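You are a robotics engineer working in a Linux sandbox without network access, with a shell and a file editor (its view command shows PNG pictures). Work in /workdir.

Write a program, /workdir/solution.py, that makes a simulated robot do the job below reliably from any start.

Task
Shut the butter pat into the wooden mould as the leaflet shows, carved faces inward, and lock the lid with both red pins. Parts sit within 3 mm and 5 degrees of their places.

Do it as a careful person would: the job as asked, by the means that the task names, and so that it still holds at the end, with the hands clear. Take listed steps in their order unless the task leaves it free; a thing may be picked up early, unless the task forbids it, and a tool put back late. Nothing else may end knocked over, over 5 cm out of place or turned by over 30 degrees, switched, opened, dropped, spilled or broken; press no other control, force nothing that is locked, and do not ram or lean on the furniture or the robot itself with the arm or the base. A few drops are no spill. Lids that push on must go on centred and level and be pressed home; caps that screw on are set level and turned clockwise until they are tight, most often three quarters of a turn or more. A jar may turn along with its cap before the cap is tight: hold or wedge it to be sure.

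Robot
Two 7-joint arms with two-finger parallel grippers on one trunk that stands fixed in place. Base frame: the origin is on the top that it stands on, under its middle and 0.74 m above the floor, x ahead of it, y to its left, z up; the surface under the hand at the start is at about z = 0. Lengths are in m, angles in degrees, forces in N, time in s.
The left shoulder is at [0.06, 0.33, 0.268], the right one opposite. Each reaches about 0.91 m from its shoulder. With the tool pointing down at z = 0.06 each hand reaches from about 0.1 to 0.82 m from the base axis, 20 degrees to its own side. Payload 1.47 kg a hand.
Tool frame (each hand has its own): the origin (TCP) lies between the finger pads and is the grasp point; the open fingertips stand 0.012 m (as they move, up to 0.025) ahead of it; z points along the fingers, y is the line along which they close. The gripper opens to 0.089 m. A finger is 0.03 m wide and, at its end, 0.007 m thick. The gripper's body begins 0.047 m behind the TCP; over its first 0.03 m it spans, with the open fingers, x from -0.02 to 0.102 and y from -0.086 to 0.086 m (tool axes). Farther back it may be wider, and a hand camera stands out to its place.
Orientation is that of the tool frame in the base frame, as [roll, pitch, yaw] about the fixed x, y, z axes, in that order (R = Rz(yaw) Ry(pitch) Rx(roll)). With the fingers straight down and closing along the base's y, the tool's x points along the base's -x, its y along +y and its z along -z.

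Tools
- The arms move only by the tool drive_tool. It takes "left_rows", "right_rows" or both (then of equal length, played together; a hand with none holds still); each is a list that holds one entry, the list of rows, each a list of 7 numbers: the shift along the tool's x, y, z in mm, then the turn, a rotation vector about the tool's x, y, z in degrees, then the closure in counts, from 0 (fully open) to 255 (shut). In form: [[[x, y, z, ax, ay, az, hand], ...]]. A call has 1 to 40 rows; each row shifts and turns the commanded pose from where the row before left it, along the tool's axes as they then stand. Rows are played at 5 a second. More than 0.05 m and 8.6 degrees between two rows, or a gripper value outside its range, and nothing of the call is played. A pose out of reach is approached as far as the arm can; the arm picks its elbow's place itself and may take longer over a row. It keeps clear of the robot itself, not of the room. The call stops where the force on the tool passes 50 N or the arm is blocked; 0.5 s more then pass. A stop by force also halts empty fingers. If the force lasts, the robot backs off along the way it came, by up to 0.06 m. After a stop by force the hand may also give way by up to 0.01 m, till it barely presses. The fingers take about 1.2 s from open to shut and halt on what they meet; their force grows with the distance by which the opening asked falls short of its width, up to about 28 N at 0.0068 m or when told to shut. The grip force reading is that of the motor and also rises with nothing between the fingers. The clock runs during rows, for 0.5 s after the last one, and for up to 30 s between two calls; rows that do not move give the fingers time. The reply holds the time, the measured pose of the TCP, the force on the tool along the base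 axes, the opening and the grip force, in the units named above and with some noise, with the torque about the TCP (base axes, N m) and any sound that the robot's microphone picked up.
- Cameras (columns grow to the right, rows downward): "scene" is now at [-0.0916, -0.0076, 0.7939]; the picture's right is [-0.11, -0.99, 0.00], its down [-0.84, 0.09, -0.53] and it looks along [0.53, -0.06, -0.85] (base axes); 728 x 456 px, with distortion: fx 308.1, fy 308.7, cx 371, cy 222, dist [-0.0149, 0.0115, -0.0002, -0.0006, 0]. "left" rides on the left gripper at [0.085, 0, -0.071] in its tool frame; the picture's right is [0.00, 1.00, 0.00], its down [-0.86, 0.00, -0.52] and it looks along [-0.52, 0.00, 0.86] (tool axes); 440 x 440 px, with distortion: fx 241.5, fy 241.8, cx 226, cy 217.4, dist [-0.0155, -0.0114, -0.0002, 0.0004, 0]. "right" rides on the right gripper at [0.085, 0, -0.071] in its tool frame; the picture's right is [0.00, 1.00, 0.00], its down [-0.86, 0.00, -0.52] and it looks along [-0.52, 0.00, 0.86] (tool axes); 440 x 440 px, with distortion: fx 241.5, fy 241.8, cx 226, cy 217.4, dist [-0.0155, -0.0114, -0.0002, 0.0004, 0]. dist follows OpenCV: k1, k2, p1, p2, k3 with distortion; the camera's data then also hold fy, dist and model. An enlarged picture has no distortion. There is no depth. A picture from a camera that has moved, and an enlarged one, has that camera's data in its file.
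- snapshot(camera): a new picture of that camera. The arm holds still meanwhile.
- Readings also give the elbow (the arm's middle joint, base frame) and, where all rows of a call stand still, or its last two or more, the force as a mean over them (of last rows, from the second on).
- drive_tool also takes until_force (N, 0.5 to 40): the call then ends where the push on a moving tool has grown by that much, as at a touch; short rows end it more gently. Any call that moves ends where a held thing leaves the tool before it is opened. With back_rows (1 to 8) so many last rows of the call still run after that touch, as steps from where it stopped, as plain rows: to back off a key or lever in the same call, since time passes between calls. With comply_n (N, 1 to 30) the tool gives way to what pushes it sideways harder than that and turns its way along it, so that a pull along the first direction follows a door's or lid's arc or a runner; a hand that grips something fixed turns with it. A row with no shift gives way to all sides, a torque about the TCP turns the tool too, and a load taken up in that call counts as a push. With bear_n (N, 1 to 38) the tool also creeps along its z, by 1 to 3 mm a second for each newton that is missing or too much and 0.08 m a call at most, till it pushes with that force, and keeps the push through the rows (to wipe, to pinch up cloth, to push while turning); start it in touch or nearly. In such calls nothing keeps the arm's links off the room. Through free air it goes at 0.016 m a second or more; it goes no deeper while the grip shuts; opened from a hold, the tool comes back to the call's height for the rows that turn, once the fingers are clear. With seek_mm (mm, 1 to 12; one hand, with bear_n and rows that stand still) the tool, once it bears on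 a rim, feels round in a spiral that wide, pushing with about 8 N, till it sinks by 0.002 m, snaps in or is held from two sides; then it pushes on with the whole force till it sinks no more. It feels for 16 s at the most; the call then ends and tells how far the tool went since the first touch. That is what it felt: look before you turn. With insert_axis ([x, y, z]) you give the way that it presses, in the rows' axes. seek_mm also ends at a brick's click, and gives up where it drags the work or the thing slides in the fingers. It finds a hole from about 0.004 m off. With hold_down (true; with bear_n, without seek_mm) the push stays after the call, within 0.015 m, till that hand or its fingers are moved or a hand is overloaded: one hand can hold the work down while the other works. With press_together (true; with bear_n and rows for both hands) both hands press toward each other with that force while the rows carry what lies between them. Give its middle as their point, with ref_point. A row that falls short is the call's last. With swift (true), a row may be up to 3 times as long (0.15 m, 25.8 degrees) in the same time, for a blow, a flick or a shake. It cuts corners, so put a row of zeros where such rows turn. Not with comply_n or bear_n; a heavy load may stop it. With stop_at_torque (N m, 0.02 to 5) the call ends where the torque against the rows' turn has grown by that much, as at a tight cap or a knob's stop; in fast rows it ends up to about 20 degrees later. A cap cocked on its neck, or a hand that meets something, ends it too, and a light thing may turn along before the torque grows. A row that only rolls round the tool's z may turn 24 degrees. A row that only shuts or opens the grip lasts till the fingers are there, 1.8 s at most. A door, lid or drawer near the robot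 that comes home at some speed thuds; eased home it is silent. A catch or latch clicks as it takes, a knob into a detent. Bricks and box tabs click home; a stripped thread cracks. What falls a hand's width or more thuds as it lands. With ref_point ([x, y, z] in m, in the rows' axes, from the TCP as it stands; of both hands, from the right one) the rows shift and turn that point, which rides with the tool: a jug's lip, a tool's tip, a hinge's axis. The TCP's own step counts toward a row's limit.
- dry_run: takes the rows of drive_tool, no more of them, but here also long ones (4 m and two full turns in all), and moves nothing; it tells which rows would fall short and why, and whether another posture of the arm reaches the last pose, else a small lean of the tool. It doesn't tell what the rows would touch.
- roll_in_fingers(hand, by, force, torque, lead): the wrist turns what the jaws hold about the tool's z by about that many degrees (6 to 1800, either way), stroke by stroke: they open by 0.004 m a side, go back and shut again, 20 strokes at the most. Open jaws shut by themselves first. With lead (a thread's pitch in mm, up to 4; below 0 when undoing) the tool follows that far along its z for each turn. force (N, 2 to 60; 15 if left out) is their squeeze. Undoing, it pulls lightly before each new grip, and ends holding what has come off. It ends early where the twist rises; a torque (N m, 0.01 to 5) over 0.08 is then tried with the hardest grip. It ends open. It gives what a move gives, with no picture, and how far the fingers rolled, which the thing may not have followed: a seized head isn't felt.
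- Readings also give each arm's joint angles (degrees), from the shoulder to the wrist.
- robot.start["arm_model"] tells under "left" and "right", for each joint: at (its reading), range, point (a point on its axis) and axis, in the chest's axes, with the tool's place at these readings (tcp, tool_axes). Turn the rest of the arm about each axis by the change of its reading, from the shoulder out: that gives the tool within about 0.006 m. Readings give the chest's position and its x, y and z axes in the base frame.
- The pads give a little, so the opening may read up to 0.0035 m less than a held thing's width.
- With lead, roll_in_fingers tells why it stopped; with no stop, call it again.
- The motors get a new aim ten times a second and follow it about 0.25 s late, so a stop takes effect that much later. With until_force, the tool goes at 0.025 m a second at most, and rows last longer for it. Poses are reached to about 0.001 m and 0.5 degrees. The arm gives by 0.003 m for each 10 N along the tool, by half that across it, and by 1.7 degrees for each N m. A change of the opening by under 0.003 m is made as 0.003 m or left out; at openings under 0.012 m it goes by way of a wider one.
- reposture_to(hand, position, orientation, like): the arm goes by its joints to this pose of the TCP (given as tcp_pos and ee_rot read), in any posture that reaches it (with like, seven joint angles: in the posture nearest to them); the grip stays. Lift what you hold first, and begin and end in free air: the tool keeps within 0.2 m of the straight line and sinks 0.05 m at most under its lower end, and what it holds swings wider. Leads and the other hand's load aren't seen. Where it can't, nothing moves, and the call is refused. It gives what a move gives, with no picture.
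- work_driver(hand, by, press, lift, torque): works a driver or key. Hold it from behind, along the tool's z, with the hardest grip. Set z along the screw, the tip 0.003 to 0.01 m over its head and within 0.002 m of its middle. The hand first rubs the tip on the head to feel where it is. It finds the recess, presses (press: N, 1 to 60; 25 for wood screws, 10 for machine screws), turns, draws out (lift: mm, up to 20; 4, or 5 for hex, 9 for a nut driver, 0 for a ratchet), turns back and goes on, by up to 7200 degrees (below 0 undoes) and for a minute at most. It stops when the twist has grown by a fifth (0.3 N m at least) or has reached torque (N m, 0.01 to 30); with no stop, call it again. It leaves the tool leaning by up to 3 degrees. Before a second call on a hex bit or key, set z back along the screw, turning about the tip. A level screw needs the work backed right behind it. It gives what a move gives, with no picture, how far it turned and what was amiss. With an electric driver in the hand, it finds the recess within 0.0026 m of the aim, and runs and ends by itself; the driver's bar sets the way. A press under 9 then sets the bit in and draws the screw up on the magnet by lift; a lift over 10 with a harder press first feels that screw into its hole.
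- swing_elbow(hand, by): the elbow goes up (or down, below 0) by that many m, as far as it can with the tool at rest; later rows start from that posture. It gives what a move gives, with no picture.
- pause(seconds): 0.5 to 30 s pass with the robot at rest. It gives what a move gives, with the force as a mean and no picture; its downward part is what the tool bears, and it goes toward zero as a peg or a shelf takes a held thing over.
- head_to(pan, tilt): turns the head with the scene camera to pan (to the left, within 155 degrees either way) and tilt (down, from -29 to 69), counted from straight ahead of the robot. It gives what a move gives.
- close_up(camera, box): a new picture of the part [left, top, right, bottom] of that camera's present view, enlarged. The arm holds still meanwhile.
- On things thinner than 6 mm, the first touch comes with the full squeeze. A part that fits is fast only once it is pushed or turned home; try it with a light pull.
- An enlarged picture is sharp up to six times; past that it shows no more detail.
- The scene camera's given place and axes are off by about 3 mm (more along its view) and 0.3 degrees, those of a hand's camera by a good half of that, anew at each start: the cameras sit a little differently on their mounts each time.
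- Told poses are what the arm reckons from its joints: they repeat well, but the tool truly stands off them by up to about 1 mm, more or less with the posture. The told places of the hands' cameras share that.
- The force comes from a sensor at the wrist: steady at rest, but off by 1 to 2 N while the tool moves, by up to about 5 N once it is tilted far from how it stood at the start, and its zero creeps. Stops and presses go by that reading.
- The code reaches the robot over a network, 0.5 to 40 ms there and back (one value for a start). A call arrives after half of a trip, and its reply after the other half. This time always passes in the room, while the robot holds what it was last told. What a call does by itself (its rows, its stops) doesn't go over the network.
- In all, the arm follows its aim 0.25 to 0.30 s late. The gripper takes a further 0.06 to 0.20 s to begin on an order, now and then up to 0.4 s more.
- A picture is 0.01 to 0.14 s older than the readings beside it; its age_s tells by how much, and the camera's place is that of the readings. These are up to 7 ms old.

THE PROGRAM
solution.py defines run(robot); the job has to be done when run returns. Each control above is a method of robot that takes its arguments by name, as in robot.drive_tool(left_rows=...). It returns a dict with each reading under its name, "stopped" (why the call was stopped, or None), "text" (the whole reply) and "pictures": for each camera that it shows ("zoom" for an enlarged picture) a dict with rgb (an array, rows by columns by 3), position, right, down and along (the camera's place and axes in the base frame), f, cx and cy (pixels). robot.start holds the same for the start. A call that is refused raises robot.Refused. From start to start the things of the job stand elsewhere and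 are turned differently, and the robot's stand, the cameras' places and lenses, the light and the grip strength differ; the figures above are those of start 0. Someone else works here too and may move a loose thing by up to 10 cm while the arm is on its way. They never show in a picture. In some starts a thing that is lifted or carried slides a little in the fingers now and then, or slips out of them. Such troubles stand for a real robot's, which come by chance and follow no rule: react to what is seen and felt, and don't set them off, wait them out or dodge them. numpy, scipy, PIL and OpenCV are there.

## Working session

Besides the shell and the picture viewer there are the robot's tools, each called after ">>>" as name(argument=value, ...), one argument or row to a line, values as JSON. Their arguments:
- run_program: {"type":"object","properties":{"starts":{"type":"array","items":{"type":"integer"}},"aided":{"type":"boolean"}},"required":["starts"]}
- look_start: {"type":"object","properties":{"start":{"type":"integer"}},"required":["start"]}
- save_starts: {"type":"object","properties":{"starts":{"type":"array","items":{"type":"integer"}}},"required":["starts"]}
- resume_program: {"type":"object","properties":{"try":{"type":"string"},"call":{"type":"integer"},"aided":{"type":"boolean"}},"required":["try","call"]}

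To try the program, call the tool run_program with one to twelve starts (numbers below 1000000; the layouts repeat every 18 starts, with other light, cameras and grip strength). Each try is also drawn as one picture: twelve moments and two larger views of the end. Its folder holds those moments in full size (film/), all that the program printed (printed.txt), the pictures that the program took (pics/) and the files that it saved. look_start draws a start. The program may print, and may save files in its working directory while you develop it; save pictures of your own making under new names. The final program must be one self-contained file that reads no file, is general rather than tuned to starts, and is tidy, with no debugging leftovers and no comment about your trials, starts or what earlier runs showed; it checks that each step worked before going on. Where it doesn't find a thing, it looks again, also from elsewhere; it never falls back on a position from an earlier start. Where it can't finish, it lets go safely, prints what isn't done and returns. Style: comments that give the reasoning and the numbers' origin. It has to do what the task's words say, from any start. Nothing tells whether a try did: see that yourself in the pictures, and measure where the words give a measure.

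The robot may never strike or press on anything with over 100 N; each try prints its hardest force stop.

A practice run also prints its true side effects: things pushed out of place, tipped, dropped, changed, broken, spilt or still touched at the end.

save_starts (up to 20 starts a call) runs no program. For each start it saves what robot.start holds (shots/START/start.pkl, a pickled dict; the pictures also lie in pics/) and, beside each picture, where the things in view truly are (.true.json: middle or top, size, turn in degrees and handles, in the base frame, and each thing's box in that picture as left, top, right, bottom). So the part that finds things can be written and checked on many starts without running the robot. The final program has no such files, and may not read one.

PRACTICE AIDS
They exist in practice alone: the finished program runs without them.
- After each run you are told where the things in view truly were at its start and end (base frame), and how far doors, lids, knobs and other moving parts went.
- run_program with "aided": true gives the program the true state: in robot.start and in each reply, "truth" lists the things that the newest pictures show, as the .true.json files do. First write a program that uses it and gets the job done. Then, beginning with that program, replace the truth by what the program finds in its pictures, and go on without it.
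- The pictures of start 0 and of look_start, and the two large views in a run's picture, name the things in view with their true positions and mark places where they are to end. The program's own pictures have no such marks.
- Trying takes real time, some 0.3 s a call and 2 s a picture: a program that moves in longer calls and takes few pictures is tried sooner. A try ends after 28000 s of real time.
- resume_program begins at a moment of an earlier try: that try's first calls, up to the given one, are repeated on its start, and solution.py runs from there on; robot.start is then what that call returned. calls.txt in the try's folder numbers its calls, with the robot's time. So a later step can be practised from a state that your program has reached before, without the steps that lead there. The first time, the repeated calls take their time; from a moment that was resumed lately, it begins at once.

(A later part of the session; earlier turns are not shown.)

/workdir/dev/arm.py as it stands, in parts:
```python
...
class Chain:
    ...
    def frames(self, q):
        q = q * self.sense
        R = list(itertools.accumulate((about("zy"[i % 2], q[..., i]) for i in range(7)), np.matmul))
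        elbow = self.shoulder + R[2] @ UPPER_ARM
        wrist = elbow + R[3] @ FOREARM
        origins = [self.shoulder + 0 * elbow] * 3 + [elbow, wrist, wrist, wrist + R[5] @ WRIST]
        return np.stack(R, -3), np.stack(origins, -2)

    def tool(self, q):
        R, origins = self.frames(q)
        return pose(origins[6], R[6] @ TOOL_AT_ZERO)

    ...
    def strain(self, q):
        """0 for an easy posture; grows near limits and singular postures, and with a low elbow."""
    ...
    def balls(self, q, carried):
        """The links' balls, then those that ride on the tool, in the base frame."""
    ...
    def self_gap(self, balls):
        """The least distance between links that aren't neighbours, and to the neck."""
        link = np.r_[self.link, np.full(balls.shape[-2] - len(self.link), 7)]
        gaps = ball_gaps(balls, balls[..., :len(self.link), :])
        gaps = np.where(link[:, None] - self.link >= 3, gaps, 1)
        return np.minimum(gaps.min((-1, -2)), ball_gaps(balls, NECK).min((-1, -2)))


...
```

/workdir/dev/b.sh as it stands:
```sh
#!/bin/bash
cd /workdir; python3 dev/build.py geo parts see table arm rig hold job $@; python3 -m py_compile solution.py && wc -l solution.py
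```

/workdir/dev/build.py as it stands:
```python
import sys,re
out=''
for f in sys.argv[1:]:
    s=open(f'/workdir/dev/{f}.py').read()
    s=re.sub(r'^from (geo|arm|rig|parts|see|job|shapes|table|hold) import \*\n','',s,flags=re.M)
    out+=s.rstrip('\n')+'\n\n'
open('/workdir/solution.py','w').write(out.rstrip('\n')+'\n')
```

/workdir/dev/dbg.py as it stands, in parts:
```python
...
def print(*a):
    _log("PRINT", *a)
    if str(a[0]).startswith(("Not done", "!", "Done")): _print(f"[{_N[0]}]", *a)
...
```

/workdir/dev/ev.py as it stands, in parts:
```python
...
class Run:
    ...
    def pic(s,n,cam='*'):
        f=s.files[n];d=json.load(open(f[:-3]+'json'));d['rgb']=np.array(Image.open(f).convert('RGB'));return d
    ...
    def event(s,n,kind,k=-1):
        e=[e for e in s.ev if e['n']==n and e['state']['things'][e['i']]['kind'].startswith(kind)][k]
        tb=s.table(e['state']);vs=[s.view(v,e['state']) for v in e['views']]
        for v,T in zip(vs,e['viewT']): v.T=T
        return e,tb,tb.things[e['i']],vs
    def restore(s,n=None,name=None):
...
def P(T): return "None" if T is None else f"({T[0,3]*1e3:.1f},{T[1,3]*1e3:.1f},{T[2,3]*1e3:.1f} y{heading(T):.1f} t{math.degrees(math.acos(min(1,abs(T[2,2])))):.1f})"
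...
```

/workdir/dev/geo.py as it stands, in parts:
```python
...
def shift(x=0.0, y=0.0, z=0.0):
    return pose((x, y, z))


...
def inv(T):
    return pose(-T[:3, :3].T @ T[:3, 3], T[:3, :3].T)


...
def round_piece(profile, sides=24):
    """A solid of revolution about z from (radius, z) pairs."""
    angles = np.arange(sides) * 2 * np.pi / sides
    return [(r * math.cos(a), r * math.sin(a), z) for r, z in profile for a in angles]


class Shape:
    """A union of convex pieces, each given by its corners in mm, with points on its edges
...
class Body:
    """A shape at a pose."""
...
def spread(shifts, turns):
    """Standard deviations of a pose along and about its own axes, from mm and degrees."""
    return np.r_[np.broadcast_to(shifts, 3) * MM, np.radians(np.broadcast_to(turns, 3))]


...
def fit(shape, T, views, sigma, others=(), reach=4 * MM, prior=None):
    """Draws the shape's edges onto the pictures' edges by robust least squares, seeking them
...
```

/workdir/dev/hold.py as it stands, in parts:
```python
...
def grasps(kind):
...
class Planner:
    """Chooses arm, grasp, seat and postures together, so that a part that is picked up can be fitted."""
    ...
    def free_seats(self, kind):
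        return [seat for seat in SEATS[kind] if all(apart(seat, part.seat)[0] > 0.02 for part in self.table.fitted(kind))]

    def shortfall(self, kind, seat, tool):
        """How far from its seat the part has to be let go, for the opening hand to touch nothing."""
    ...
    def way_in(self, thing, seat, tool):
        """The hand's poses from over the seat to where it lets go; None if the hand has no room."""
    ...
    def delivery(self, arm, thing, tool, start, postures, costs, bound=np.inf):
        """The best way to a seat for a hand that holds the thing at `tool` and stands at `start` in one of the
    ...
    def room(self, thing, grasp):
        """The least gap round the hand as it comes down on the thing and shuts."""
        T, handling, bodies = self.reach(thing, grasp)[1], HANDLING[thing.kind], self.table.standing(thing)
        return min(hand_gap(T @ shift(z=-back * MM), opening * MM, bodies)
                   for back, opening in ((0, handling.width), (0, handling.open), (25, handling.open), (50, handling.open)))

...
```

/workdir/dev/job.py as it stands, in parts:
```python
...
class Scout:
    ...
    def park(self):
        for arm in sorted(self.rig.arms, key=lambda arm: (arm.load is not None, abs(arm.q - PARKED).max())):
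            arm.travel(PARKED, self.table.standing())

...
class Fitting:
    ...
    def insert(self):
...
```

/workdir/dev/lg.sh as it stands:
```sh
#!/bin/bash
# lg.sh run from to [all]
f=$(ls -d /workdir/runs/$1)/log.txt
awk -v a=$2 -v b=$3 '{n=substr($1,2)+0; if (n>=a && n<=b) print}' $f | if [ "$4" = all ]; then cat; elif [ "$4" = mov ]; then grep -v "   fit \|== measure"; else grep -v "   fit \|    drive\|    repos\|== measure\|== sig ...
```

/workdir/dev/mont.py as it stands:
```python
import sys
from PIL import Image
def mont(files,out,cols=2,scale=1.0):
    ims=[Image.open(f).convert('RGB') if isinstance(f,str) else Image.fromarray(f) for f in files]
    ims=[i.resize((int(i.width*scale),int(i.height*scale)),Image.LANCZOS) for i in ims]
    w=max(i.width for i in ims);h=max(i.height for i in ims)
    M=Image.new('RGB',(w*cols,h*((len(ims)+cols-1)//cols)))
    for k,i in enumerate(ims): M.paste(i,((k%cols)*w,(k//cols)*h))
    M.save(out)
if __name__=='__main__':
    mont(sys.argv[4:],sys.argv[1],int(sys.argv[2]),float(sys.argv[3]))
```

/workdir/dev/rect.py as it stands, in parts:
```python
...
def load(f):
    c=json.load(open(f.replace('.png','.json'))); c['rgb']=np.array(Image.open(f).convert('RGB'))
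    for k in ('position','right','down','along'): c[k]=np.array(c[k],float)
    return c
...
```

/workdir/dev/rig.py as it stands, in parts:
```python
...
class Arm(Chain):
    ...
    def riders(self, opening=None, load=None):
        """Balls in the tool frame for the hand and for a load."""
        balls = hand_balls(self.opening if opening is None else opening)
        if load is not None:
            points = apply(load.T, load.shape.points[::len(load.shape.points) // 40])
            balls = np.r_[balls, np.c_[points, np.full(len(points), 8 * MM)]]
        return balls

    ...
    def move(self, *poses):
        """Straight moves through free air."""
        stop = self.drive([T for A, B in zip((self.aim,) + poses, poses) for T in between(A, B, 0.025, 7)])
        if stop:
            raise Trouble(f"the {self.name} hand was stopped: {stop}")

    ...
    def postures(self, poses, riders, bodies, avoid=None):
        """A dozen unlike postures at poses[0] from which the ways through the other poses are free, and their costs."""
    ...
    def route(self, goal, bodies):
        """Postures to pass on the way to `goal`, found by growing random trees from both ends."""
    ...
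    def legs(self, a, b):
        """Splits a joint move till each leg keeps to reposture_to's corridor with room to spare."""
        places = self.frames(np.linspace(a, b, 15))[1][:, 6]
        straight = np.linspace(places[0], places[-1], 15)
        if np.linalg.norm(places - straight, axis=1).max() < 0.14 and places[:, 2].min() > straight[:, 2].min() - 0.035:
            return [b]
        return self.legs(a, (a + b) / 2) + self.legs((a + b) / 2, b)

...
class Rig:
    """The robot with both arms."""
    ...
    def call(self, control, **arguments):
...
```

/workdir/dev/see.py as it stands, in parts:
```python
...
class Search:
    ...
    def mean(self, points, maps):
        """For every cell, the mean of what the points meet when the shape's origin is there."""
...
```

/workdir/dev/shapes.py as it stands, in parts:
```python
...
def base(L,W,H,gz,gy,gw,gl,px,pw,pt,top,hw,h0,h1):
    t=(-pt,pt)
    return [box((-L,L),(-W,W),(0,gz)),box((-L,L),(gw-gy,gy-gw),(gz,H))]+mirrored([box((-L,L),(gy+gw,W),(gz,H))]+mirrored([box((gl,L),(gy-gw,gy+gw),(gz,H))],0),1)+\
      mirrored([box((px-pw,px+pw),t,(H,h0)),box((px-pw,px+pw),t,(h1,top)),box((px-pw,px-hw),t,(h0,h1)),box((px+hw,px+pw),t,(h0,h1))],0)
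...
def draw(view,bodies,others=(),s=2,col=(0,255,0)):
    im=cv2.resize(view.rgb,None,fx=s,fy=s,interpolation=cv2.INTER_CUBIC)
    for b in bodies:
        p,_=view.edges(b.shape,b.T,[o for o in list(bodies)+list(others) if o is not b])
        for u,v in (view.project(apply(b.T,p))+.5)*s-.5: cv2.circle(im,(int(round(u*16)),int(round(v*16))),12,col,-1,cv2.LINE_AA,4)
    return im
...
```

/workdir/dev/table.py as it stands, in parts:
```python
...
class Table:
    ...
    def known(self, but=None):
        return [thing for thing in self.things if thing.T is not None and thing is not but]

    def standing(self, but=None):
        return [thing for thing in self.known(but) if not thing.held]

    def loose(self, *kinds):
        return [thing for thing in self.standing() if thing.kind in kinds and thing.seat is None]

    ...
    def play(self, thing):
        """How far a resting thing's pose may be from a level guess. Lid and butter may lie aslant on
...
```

View /workdir/pics/a.png

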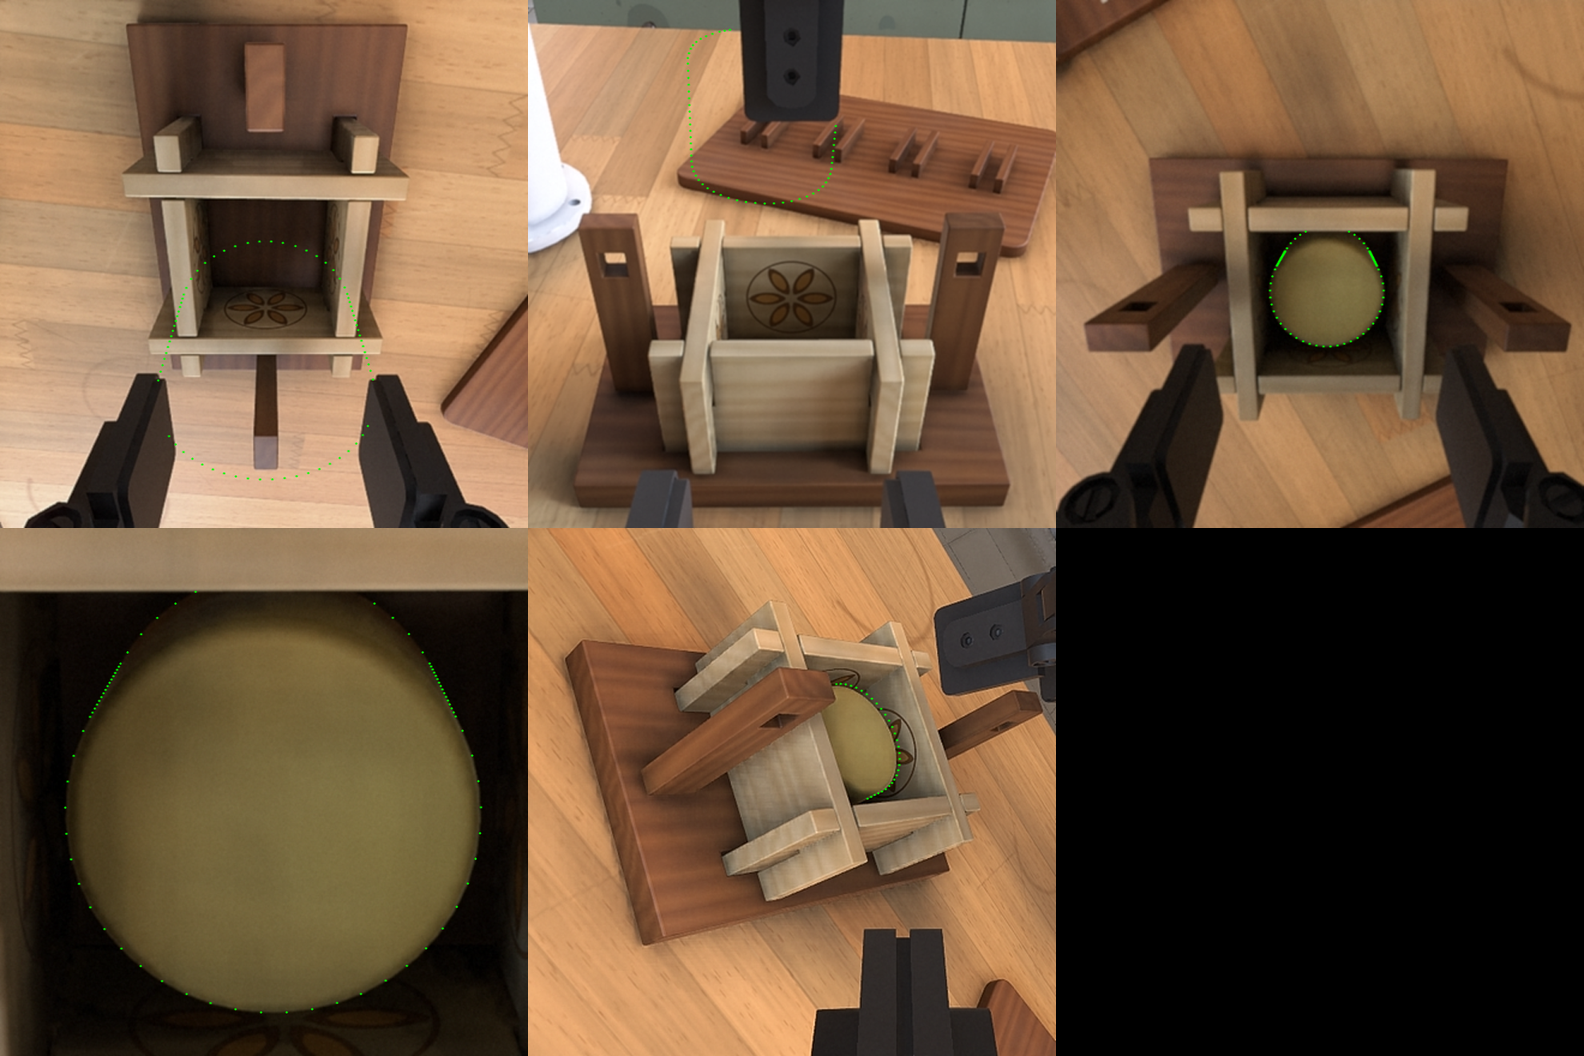

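```bash
cd /workdir; dev/lg.sh 010_start3 269 280 all | grep -v TEXT | cut -c1-150| tail -22; dev/lg.sh 010_start3 296 312 all | grep  "drive\|butter (" | cut -c1-150| head; for r in 0 2 5; do grep -A6 "== pick butter" runs/010_start$r/log.txt | grep drive | tail -2; done
```

```text
[269 355s]     repos l 0 (179.7,-127.5,137.0 y-0.1 t2.2) F[ 0.   0.2 -0.1] o78.1 g0.0 
[270 355s]      fit board 1 m0.78 p0.84 s0.44 (308.3,-232.0,-0.4 y-104.8 t0.2) [-4.44  2.12  0.82 -0.05  0.11 -0.14]
[270 355s]      fit board 1 m0.75 p0.80 s0.45 (308.3,-231.9,0.1 y-104.8 t0.1) [ 0.38 -0.72  0.07  0.    0.06 -0.11]
[270 355s]      fit board 1 m0.46 p0.45 s0.42 (327.2,-237.2,0.1 y-104.9 t0.0) [-1.07  1.89  0.07 -0.    0.   -0.27]
[270 355s]      fit butter 1 m0.63 p0.58 s0.82 (183.7,-124.5,-1.6 y0.0 t5.9) [ 0.45  0.52 -0.78 -5.52 -2.15 -0.  ]
[270 355s]      fit butter 1 m0.94 p0.95 s1.00 (191.9,-123.3,5.8 y0.4 t13.3) [  6.68  -2.24   5.83  -3.62 -12.82   0.  ]
[270 355s]      fit butter 1 m0.13 p0.13 s1.00 (162.7,-122.5,0.4 y-0.0 t1.5) [-0.54 -1.47  0.41  1.52 -0.26 -0.  ]
[270 355s]      fit butter 1 m0.15 p0.17 s0.88 (170.2,-146.4,1.1 y-0.0 t1.2) [ 0.96 -1.36  1.09 -0.94 -0.78  0.  ]
[271 355s]      fit butter 1 m0.94 p0.95 s1.00 (192.1,-123.7,6.7 y0.6 t15.7) [ 0.42 -0.47  0.74 -0.36 -2.36 -0.  ]
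[271 355s] == pick butter 
[272 358s]     drive l 3 (162.7,-116.4,115.1 y0.7 t15.8) F[-0.3  0.5 -0.1] o77.5 g0.0 
[273 360s]     drive l 11 (176.9,-119.3,61.8 y0.7 t15.8) F[-0.3  0.5 -0.1] o78.1 g0.0 
[274 361s]     drive l 1 (177.0,-119.3,61.8 y0.7 t15.8) F[-0.4  0.4 -0.1] o54.0 g0.0 
[275 363s]     drive l 6 (177.5,-119.0,91.6 y0.7 t15.8) F[0.  0.1 0. ] o54.0 g0.1 
[275 363s] == bring butter
[275 363s] == withdraw butter
[276 366s]     drive l 6 (177.7,-119.0,121.5 y0.7 t15.8) F[ 0.1  0.1 -0.2] o54.0 g0.0 
[277 370s]     drive l 17 (177.0,-118.6,201.0 y0.7 t15.8) F[0.1 0.2 0. ] o54.0 g0.1 
[278 370s]     repos r 0 (187.4,-850.3,370.2 y-75.5 t4.3) F[ 0.3  0.  -0.1] o30.4 g0.1 
[279 373s]     repos l 0 (360.9,-15.1,168.4 y-49.4 t41.5) F[-0.8  0.9 -0.7] o54.0 g0.1 
[280 374s]     repos l 0 (281.3,-56.2,198.2 y-151.3 t34.4) F[-0.5  1.   0. ] o54.0 g0.1 
[302 417s]     drive l 40 (177.4,-120.8,27.5 y0.6 t15.8) F[0.2 1.1 1.6] o54.0 g0.7 stopped in row 25 (left hand): the force on the tool changed by as 
[303 418s]     drive l 1 (177.4,-120.8,27.5 y0.6 t15.8) F[0.  0.4 0.1] o78.1 g0.0 
[304 420s]     drive l 6 (178.1,-120.8,57.5 y0.6 t15.8) F[-0.2  0.5 -0.1] o78.1 g0.1 
[305 425s]     drive l 22 (178.2,-119.5,165.4 y0.6 t15.8) F[0.  0.7 0. ] o78.1 g0.1 
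[260 346s]     drive r 11 (735.6,-206.6,56.4 y0.2 t15.1) F[ 0.  -0.1  0.7] o77.5 g0.0 
[261 349s]     drive r 1 (735.5,-206.6,56.9 y0.2 t15.0) F[ 0.4 -0.1  0.5] o56.1 g1.0 stopped in row 1 (right hand): the held thing left the tool; the commanded pose is now the measured one
[234 306s]     drive l 11 (189.0,-134.0,66.5 y150.2 t0.2) F[-0.4  0.3  0. ] o78.0 g0.1 
[235 307s]     drive l 1 (189.0,-134.1,66.6 y150.2 t0.4) F[-0.4 -0.2  0.3] o54.9 g3.8 
[214 281s]     drive l 11 (194.6,-109.9,65.8 y119.9 t0.0) F[-0.4 -0.4  0.1] o77.5 g0.0 
[215 283s]     drive l 1 (194.6,-109.9,66.1 y119.9 t0.1) F[-0.5 -0.3  0.9] o54.4 g4.5 
```

```bash
cd /workdir; cat > dev/tr.py <<'EOF'
import sys,pickle,glob
d=pickle.load(open(glob.glob(f'/workdir/runs/{sys.argv[1]}')[0]+'/log.pkl','rb'))['truth'];last={}
for n,things in d.items():
    if isinstance(things,dict): things=things['things']
    if len(sys.argv)>3 and not int(sys.argv[3])<=n<=int(sys.argv[4]): continue
    r=[(t['centre'],t['yaw'],t.get('tilt')) for t in things if sys.argv[2] in t['name']]
    if r and r!=last: print(n,r);last=r
EOF
python3 dev/tr.py 010_start3 "butter pat" | head -20; python3 dev/tr.py 010_start0 "butter pat" | head -20;  python3 dev/tr.py 010_start3 "mould lid" | head -4; python3 dev/tr.py 010_start0 "low carved" 180 205; dev/lg.sh 010_start0 259 266 mov | grep -v TEXT | cut -c1-140
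```

```text
1 [([0.184, -0.123, 0.03], 154.0, 15)]
272 [([0.105, -0.149, 0.023], 148.0, 0)]
324 [([0.105, -0.148, 0.023], 148.0, 0)]
325 [([0.105, -0.148, 0.053], 148.0, 0)]
326 [([0.105, -0.148, 0.052], 148.0, 0)]
327 [([0.284, 0.157, 0.162], 108.0, 0)]
333 [([0.284, 0.157, 0.162], 108.0, 1)]
334 [([0.285, 0.157, 0.11], 108.0, 1)]
336 [([0.285, 0.157, 0.109], 108.0, 1)]
338 [([0.285, 0.157, 0.107], 108.0, 1)]
339 [([0.285, 0.157, 0.104], 108.0, 1)]
340 [([0.285, 0.157, 0.103], 108.0, 1)]
341 [([0.285, 0.157, 0.1], 108.0, 1)]
342 [([0.284, 0.157, 0.098], 108.0, 0)]
343 [([0.284, 0.156, 0.095], 108.0, 1)]
344 [([0.284, 0.156, 0.069], 108.0, 1)]
345 [([0.284, 0.156, 0.07], 108.0, 1)]
348 [([0.285, 0.157, 0.07], 108.0, 1)]
349 [([0.286, 0.158, 0.041], 109.0, 0)]
1 [([0.741, -0.209, 0.023], 172.0, 0)]
261 [([0.742, -0.207, 0.023], 172.0, 0)]
262 [([0.741, -0.207, 0.052], 172.0, 0)]
264 [([0.451, -0.087, 0.161], 145.0, 0)]
272 [([0.451, -0.087, 0.163], 146.0, 0)]
273 [([0.452, -0.088, 0.111], 146.0, 0)]
277 [([0.452, -0.088, 0.107], 146.0, 2)]
278 [([0.452, -0.088, 0.105], 146.0, 2)]
279 [([0.451, -0.088, 0.102], 145.0, 2)]
280 [([0.452, -0.087, 0.1], 146.0, 2)]
281 [([0.451, -0.088, 0.098], 146.0, 2)]
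282 [([0.452, -0.087, 0.096], 145.0, 2)]
283 [([0.451, -0.088, 0.07], 145.0, 2)]
287 [([0.453, -0.089, 0.069], 146.0, 0)]
288 [([0.453, -0.088, 0.041], 145.0, 0)]
1 [([0.388, -0.282, 0.035], 67.0, 0)]
365 [([0.388, -0.282, 0.065], 67.0, 0)]
366 [([0.36, -0.085, 0.031], 14.0, 8)]
367 [([0.359, -0.084, 0.03], 14.0, 8)]
180 [([0.468, -0.051, 0.048], -26.0, 0), ([0.18, -0.116, 0.04], 6.0, 0)]
187 [([0.468, -0.051, 0.048], -26.0, 0), ([0.18, -0.114, 0.04], 6.0, 0)]
188 [([0.468, -0.051, 0.048], -26.0, 0), ([0.18, -0.114, 0.071], 6.0, 0)]
189 [([0.468, -0.051, 0.048], -26.0, 0), ([0.316, -0.114, 0.032], -111.0, 2)]
190 [([0.468, -0.051, 0.048], -26.0, 0), ([0.317, -0.111, 0.03], -111.0, 0)]
[259 344s]     drive r 2 (720.9,-207.0,109.5 y0.2 t15.0) F[ 0.2 -0.2  0.5] o77.5 g0.1 
[260 346s]     drive r 11 (735.6,-206.6,56.4 y0.2 t15.1) F[ 0.  -0.1  0.7] o77.5 g0.0 
[261 349s]     drive r 1 (735.5,-206.6,56.9 y0.2 t15.0) F[ 0.4 -0.1  0.5] o56.1 g1.0 stopped in row 1 (right hand): the held thing left the 
[262 351s]     drive r 6 (735.3,-207.0,86.3 y0.2 t15.0) F[ 0.  -0.2 -0.4] o54.2 g3.2 
[262 351s] == bring butter
[263 353s]     repos l 0 (188.2,849.8,370.3 y75.2 t4.2) F[ 0.1 -0.1 -0.5] o0.0 g22.4 
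[264 357s]     drive r 19 (445.6,-84.9,195.3 y-26.2 t14.7) F[ 0.  -0.6 -0.7] o54.2 g3.1 
[266 359s]     repos l 0 (384.8,703.9,410.3 y60.0 t16.2) F[ 0.8 -0.2 -0.5] o0.0 g22.7 
```

```bash
cd /workdir; python3 - <<'EOF'
import sys; sys.path.insert(0,'dev')
from ev import *
r=Run('010_start3');ims=[r.pic(n)['rgb'] for n in (270,271)]
ns=[n for n in sorted(r.files) if 305<n<330];print(ns)
ims+=[r.pic(n)['rgb'] for n in ns[-3:]]
mont(ims,'pics/a.png',3,.9)
EOF
```

```text
[312, 313, 314, 315, 316, 320, 321, 328]
```

View /workdir/pics/a.png

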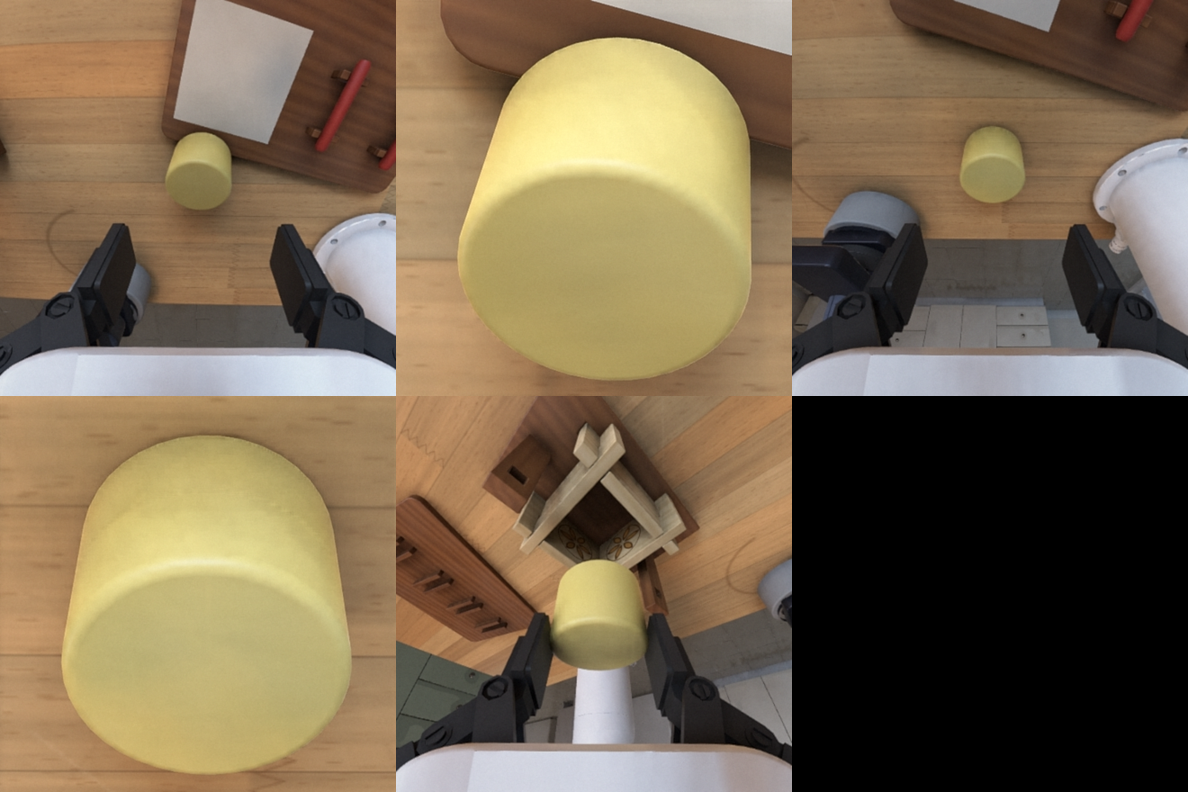

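```bash
cd /workdir; cat > /tmp/r1.py <<'EOF'
import sys; sys.path.insert(0,'/workdir/dev')
from ev import *
def show(arm,a,b):
    q=np.linspace(a,b,21);pl=arm.frames(q)[1][:,6];st=np.linspace(pl[0],pl[-1],21);balls=arm.balls(q,arm.riders(load=arm.load))
    print(np.degrees(a).round(),np.degrees(b).round(),P(arm.tool(b)),'dev %.2f sink %.3f self %.3f play %.0f'%(np.linalg.norm(pl-st,axis=1).max(),st[:,2].min()-pl[:,2].min(),arm.self_gap(balls).min(),arm.play(q).min()),'strain',arm.strain(b))
r=Run('010_start3');rig,tb,sc,f=r.restore(437,'withdraw');arm=f.arm
d=sc.planner.delivery(arm,f.thing,inv(arm.load.T),arm.aim,arm.q[None],np.zeros(1));rt=arm.route(d.route,tb.standing());print(len(rt))
qs=[arm.q]+[leg for a,b in zip([arm.q]+rt,rt) for leg in arm.legs(a,b)]
for a,b in zip(qs,qs[1:]): show(arm,a,b)
print(np.degrees(r.restore(438,'undo')[0].arms[0].q))
print('--- start2 put_back')
r=Run('010_start2');rig,tb,sc,f=r.restore(421,'put_back');arm=f.arm
at=f.home@inv(arm.load.T);ps,c=arm.postures([shift(z=.08)@at,at],arm.riders(),tb.standing());rt=arm.route(ps[c.argmin()],tb.standing())
qs=[arm.q]+[leg for a,b in zip([arm.q]+rt,rt) for leg in arm.legs(a,b)]
for a,b in zip(qs,qs[1:]): show(arm,a,b)
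print('--- start3 low side')
r=Run('010_start3');rig,tb,sc,f=r.restore(187,'bring');arm=f.arm
d=sc.planner.delivery(arm,f.thing,inv(arm.load.T),arm.aim,arm.q[None],np.zeros(1));print(d.cost,np.degrees(arm.q),np.degrees(d.route))
rig,tb,sc,f=r.restore(183,'pick');print(np.degrees(f.arm.q))
print('--- start5 pin')
r=Run('010_start5');rig,tb,sc,f=r.restore(294,'approach');pl=sc.planner;print(rig.area,P(tb.base.T))
for pin in tb.loose('pin'): print(P(pin.T),[round(pl.room(pin,g)*1e3,1) for g in grasps('pin')])
g=grasps('pin')[0]
for seat in pl.free_seats('pin'):
    way=pl.way_in(pin,seat,g.tool);print(pl.shortfall('pin',seat,g.tool),way and [a.postures(way,a.riders(.02),tb.standing())[1].round(1) for a in rig.arms])
EOF
python3 /tmp/r1.py
```

```text
4
[  84.  -16. -157.   75.   -2.   92.    1.] [  90.  -13. -139.   75.   -5.   97.   36.] (351.1,746.2,406.7 y86.5 t3.8) dev 0.01 sink 0.000 self 0.049 play 18 strain 0.9141627779668079
[  90.  -13. -139.   75.   -5.   97.   36.] [ 98.   2. -77. 116. -12.  86. 110.] (428.4,242.4,225.6 y82.2 t26.1) dev 0.10 sink 0.000 self 0.049 play 36 strain 2.521878323829095
[ 98.   2. -77. 116. -12.  86. 110.] [ 70. -19. -64. 112. -11.  51. 107.] (598.3,324.6,362.5 y96.1 t26.7) dev 0.04 sink 0.000 self 0.049 play 54 strain 0.4228045828832891
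[ 70. -19. -64. 112. -11.  51. 107.] [ 76. -15. -40. 141. -12.  51. 141.] (368.5,105.6,157.3 y95.9 t0.1) dev 0.05 sink 0.000 self 0.049 play 29 strain 0.05184514811989325
[  93.8  -12.1 -144.6   74.6   -3.5   96.7   34.8]
--- start2 put_back
[  83.  -16. -156.   75.   -2.   92.    2.] [ 79.   9. -79.  82.  -1.  75.  38.] (613.3,300.4,469.1 y36.9 t23.1) dev 0.12 sink 0.000 self 0.049 play 19 strain 2.8616600163534227
[ 79.   9. -79.  82.  -1.  75.  38.] [75. 33. -1. 89.  0. 58. 74.] (230.8,-256.1,124.2 y0.5 t0.2) dev 0.13 sink 0.000 self 0.049 play 81 strain 3.8254077732196185e-05
--- start3 low side
6.672758746753823 [  55.9   68.2   49.1   52.3  -55.6   55.1 -155.5] [  81.17   37.24  -47.35   82.44 -130.    -64.44  -72.57]
[  49.5   59.9   52.4   63.9  -55.5   55.5 -152.1]
--- start5 pin
(array([ 0.01, -0.45]), array([0.77, 0.56])) (197.1,143.1,-1.8 y113.0 t0.2)
(248.6,-274.9,26.9 y4.7 t0.0) [np.float64(0.1), np.float64(0.1), np.float64(0.1), np.float64(0.1), np.float64(0.1), np.float64(0.1), np.float64(0.2), np.float64(0.1), np.float64(-1.4), np.float64(0.1), np.float64(0.1), np.float64(0.1), np.float64(0.1), np.float64(0.1), np.float64(0.2), np.float64(0.1), np.float64(-1.4), np.float64(0.1)]
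(243.6,-209.5,27.0 y3.0 t0.0) [np.float64(-0.2), np.float64(-0.1), np.float64(-0.1), np.float64(0.2), np.float64(-0.2), np.float64(0.2), np.float64(-0.1), np.float64(-1.1), np.float64(-0.2), np.float64(-0.2), np.float64(-0.1), np.float64(-0.1), np.float64(-0.2), np.float64(0.2), np.float64(-0.1), np.float64(0.2), np.float64(-0.2), np.float64(-1.1)]
0.032 [array([2.1, 2.1, 3.4, 2.6, 2.7, 3.3, 3.6, 4.2]), array([0. , 0. , 0. , 0.1, 0.2, 0.5, 0.7, 1. , 1. , 1.2, 3.2, 6.7])]
0.033 [array([4.1, 3.7]), array([1.9, 1.2, 2.4, 2.1, 2.8, 7.6])]
0.033 [array([0.6, 0.7, 1.1, 0.8, 0.8, 0.9, 2.4, 0.9, 0.9, 1. , 1. , 1. ]), array([0. , 0. , 0. , 0.3, 0.2, 0.3, 0.3, 1.3, 1. , 1.3, 0.7, 0.8])]
0.032 [array([1.4, 1.6, 1.6, 1.9, 1.9, 1.9, 3.4]), array([1. , 1. , 1.4, 1.8, 1.7, 1.2, 1.8, 2.5])]
```

```bash
cd /workdir; cat > dev/x3.py <<'EOF'
from job import *
def run(robot):
    np.set_printoptions(precision=0, suppress=True, linewidth=200)
    rig, table = Rig(robot), Table()
    scout = Scout(rig, table, Planner(rig, table))
    for arm in rig.arms:
        arm.move(shift(z=max(0, 0.37 - arm.T[2, 3])) @ arm.T)
    scout.park(); arm = rig.arms[0]
    def to(q, like=True):
        T = arm.tool(q)
        try:
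            r = rig.call("reposture_to", hand=arm.name, position=T[:3, 3].tolist(), orientation=Rot.from_matrix(T[:3, :3]).as_euler("xyz", degrees=True).tolist(), **(dict(like=np.degrees(q).tolist()) if like else {}))
            return np.degrees(arm.q - q), r["clock"]
        except Trouble as e:
            return None
    for a, b in (([93.8, -12.1, -144.6, 74.6, -3.5, 96.7, 34.8], [98, 2, -77, 116, -12, 86, 110]), ([83, -16, -156, 75, -2, 92, 2], [79, 9, -79, 82, -1, 75, 38])):
        a, b = np.radians(a), np.radians(b)
        print("to a", to(a))
        for f in (1.1, 1, 0.9, 0.75, 0.5):
            r = to(a + f * (b - a)); print(f, r)
            if r is not None:
                if f < 1: print("  then b", to(b))
                print("  back", to(a))
EOF
dev/b.sh x3
```

```text
1798 solution.py
```

>>> run_program(
  starts=[3],
  aided=true,
)

```text
start 3: the program ran to its end; ended at 73 s after 34 calls; force stops 0; side effects: none; picture: runs/011_start3/film.png
truly, at the start (base frame, m): butter mould base middle [0.284, 0.156, 0.058], turned -174.0 degrees; tall carved side middle [0.41, 0.401, 0.044], turned -106.0 degrees; low carved side middle [0.352, 0.418, 0.04], turned -106.0 degrees; tall carved side middle [0.294, 0.435, 0.044], turned -106.0 degrees; low carved side middle [0.237, 0.452, 0.04], turned -106.0 degrees; butter pat middle [0.184, -0.123, 0.03], turned 154.0 degrees; mould lid middle [0.388, -0.282, 0.035], turned 67.0 degrees; locking pin middle [0.238, -0.235, 0.027], turned -105.0 degrees; locking pin middle [0.222, -0.298, 0.027], turned -105.0 degrees; slotted rack middle [0.323, 0.427, 0.011], turned -106.0 degrees; butter board middle [0.306, -0.232, 0.013], turned -105.0 degrees; butter mould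 leaflet middle [0.613, -0.278, 0.133], turned -85.0 degrees
truly, at the end (base frame, m): butter mould base middle [0.284, 0.156, 0.058], turned -174.0 degrees; tall carved side middle [0.41, 0.401, 0.044], turned -106.0 degrees; low carved side middle [0.352, 0.418, 0.04], turned -106.0 degrees; tall carved side middle [0.294, 0.435, 0.044], turned -106.0 degrees; low carved side middle [0.237, 0.452, 0.04], turned -106.0 degrees; butter pat middle [0.184, -0.123, 0.03], turned 154.0 degrees; mould lid middle [0.388, -0.282, 0.035], turned 67.0 degrees; locking pin middle [0.238, -0.235, 0.027], turned -105.0 degrees; locking pin middle [0.222, -0.298, 0.027], turned -105.0 degrees
to a (array([-1.,  0.,  1.,  0., -0.,  0.,  0.]), 14.6)
1.1 (array([-7., -1.,  7.,  0., -1.,  0.,  1.]), 17.0)
  back (array([-6., -1.,  7.,  0., -2.,  0.,  1.]), 19.3)
1 (array([-2.,  0.,  2., -0.,  0.,  0., -0.]), 22.3)
  back (array([-6., -1.,  7.,  0., -2., -0.,  1.]), 24.6)
0.9 (array([-1.,  0.,  1., -0.,  0.,  0., -0.]), 27.4)
  then b (array([ 2.,  0., -2.,  0., -0., -0., -0.]), 28.4)
  back (array([-5., -1.,  7., -0., -2.,  0.,  1.]), 30.5)
0.75 (array([-1., -2.,  2., -0., -2.,  0.,  1.]), 32.5)
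  then b (array([ 0., -0., -0.,  0., -0.,  0.,  0.]), 33.6)
  back (array([-6., -1.,  7.,  0., -2.,  0.,  1.]), 36.5)
0.5 (array([ 1.,  0., -1.,  0.,  0., -0., -0.]), 38.0)
  then b (array([-5., -1.,  5.,  0., -1.,  0.,  0.]), 40.2)
  back (array([-5., -1.,  7.,  0., -2.,  0.,  2.]), 43.2)
to a (array([-6., -1.,  8., -0., -2.,  0.,  2.]), 44.6)
1.1 (array([-2., -1.,  3., -0., -1.,  0.,  0.]), 47.7)
  back (array([-6., -1.,  8., -0., -2.,  0.,  2.]), 50.8)
1 (array([-2., -1.,  4.,  0., -2., -0.,  1.]), 53.1)
  back (array([-5., -1.,  6.,  0., -2.,  0.,  1.]), 55.4)
0.9 (array([-5., -0.,  6., -1., -1.,  0.,  1.]), 57.5)
  then b (array([-2., -1.,  2., -0., -1.,  0.,  0.]), 59.2)
  back (array([-5., -1.,  7., -1., -2.,  0.,  1.]), 61.3)
0.75 (array([-6.,  1.,  5., -0.,  1.,  0., -1.]), 63.1)
  then b (array([-3., -1.,  4., -0., -2.,  0.,  1.]), 64.2)
  back (array([-6., -1.,  8.,  0., -2.,  0.,  2.]), 67.2)
0.5 (array([-2., -1.,  3., -0., -1.,  0.,  1.]), 68.8)
  then b (array([-2.,  1.,  2., -1.,  1.,  0., -0.]), 70.3)
  back (array([-6., -1.,  7.,  0., -2., -0.,  1.]), 73.2)
```

```bash
cd /workdir; cat > /tmp/r2.py <<'EOF'
import sys; sys.path.insert(0,'/workdir/dev')
from ev import *
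cases=[]
for name in ('010_start0','010_start2','010_start3','010_start5'):
    r=Run(name)
    for e in r.ev:
        if e['state']['things'][e['i']]['kind']=='butter' and len(e['views'])==3:
            cases.append((name,e['n'])+r.event(e['n'],'butter'))
print([(c[0][-1],c[1]) for c in cases])
for R,H,r in ((28,46,2.8),(28,46,2),(28,46,1.5),(28,46,3.5),(28,47,2.8),(28.3,46,2.8),(28.3,46,2),(27.7,46,2)):
    a=np.radians([0,22.5,45,67.5,90]);prof=[(R-r+r*math.sin(t),r-r*math.cos(t)) for t in a];prof+=[(x,H-z) for x,z in prof]
    sh=Shape([round_piece(prof,48)]);out=[];ms=[]
    for name,n,e,tb,th,views in cases:
        f=fit(sh,e['T'],views,spread(3,(2,2,.01)),tb.known(th),.002);ms.append(f.match)
        if not th.held: out.append((inv(tb.base.T)@f.T)[:3,3]*1000-[0,0,18])
    print(R,H,r,round(np.mean(ms),3),np.array(out).round(1).tolist())
EOF
python3 /tmp/r2.py; python3 - <<'EOF'
import sys; sys.path.insert(0,'/workdir/dev')
from ev import *
r=Run('010_start3');e,tb,th,vs=r.event(347,'butter');ims=[draw(v,[Body(th.shape,e['T'])],tb.known(th),1.5) for v in vs[1:]]
e,tb,th,vs=r.event(337,'butter');ims+=[draw(v,[Body(th.shape,e['T'])],tb.known(th),1.5) for v in vs[1:]]
mont(ims,'/workdir/pics/a.png',2,.9)
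EOF
```

```text
[('0', 276), ('0', 286), ('0', 293), ('2', 247), ('2', 257), ('2', 264), ('3', 337), ('3', 347), ('3', 354), ('5', 228), ('5', 238), ('5', 245)]
28 46 2.8 0.851 [[0.7, -1.4, 1.7], [1.5, -0.8, 0.9], [2.0, -0.2, 1.2], [-0.2, -0.2, 0.7]]
28 46 2 0.828 [[0.7, -1.3, 1.1], [1.5, -0.8, 0.3], [2.0, 0.0, 0.6], [-0.2, -0.2, 0.2]]
28 46 1.5 0.828 [[0.7, -1.3, 0.7], [1.5, -0.8, -0.0], [1.9, 0.1, 0.2], [-0.2, -0.2, -0.2]]
28 46 3.5 0.834 [[0.7, -1.5, 2.2], [1.6, -0.8, 1.4], [2.2, -0.4, 1.7], [-0.3, -0.3, 1.3]]
28 47 2.8 0.831 [[0.7, -1.3, 0.7], [1.5, -0.8, -0.1], [2.1, -0.2, 0.2], [-0.2, -0.2, -0.3]]
28.3 46 2.8 0.817 [[0.7, -0.8, -0.4], [0.9, -0.7, -0.7], [1.9, 0.3, 0.3], [0.4, 0.2, -0.1]]
28.3 46 2 0.794 [[0.7, -0.7, -0.9], [0.8, -0.7, -1.4], [1.7, 0.3, -0.3], [0.5, 0.5, -0.8]]
27.7 46 2 0.849 [[0.7, -2.0, 2.9], [2.4, -0.8, 2.2], [2.5, -1.0, 1.9], [-0.8, -0.8, 2.2]]
```

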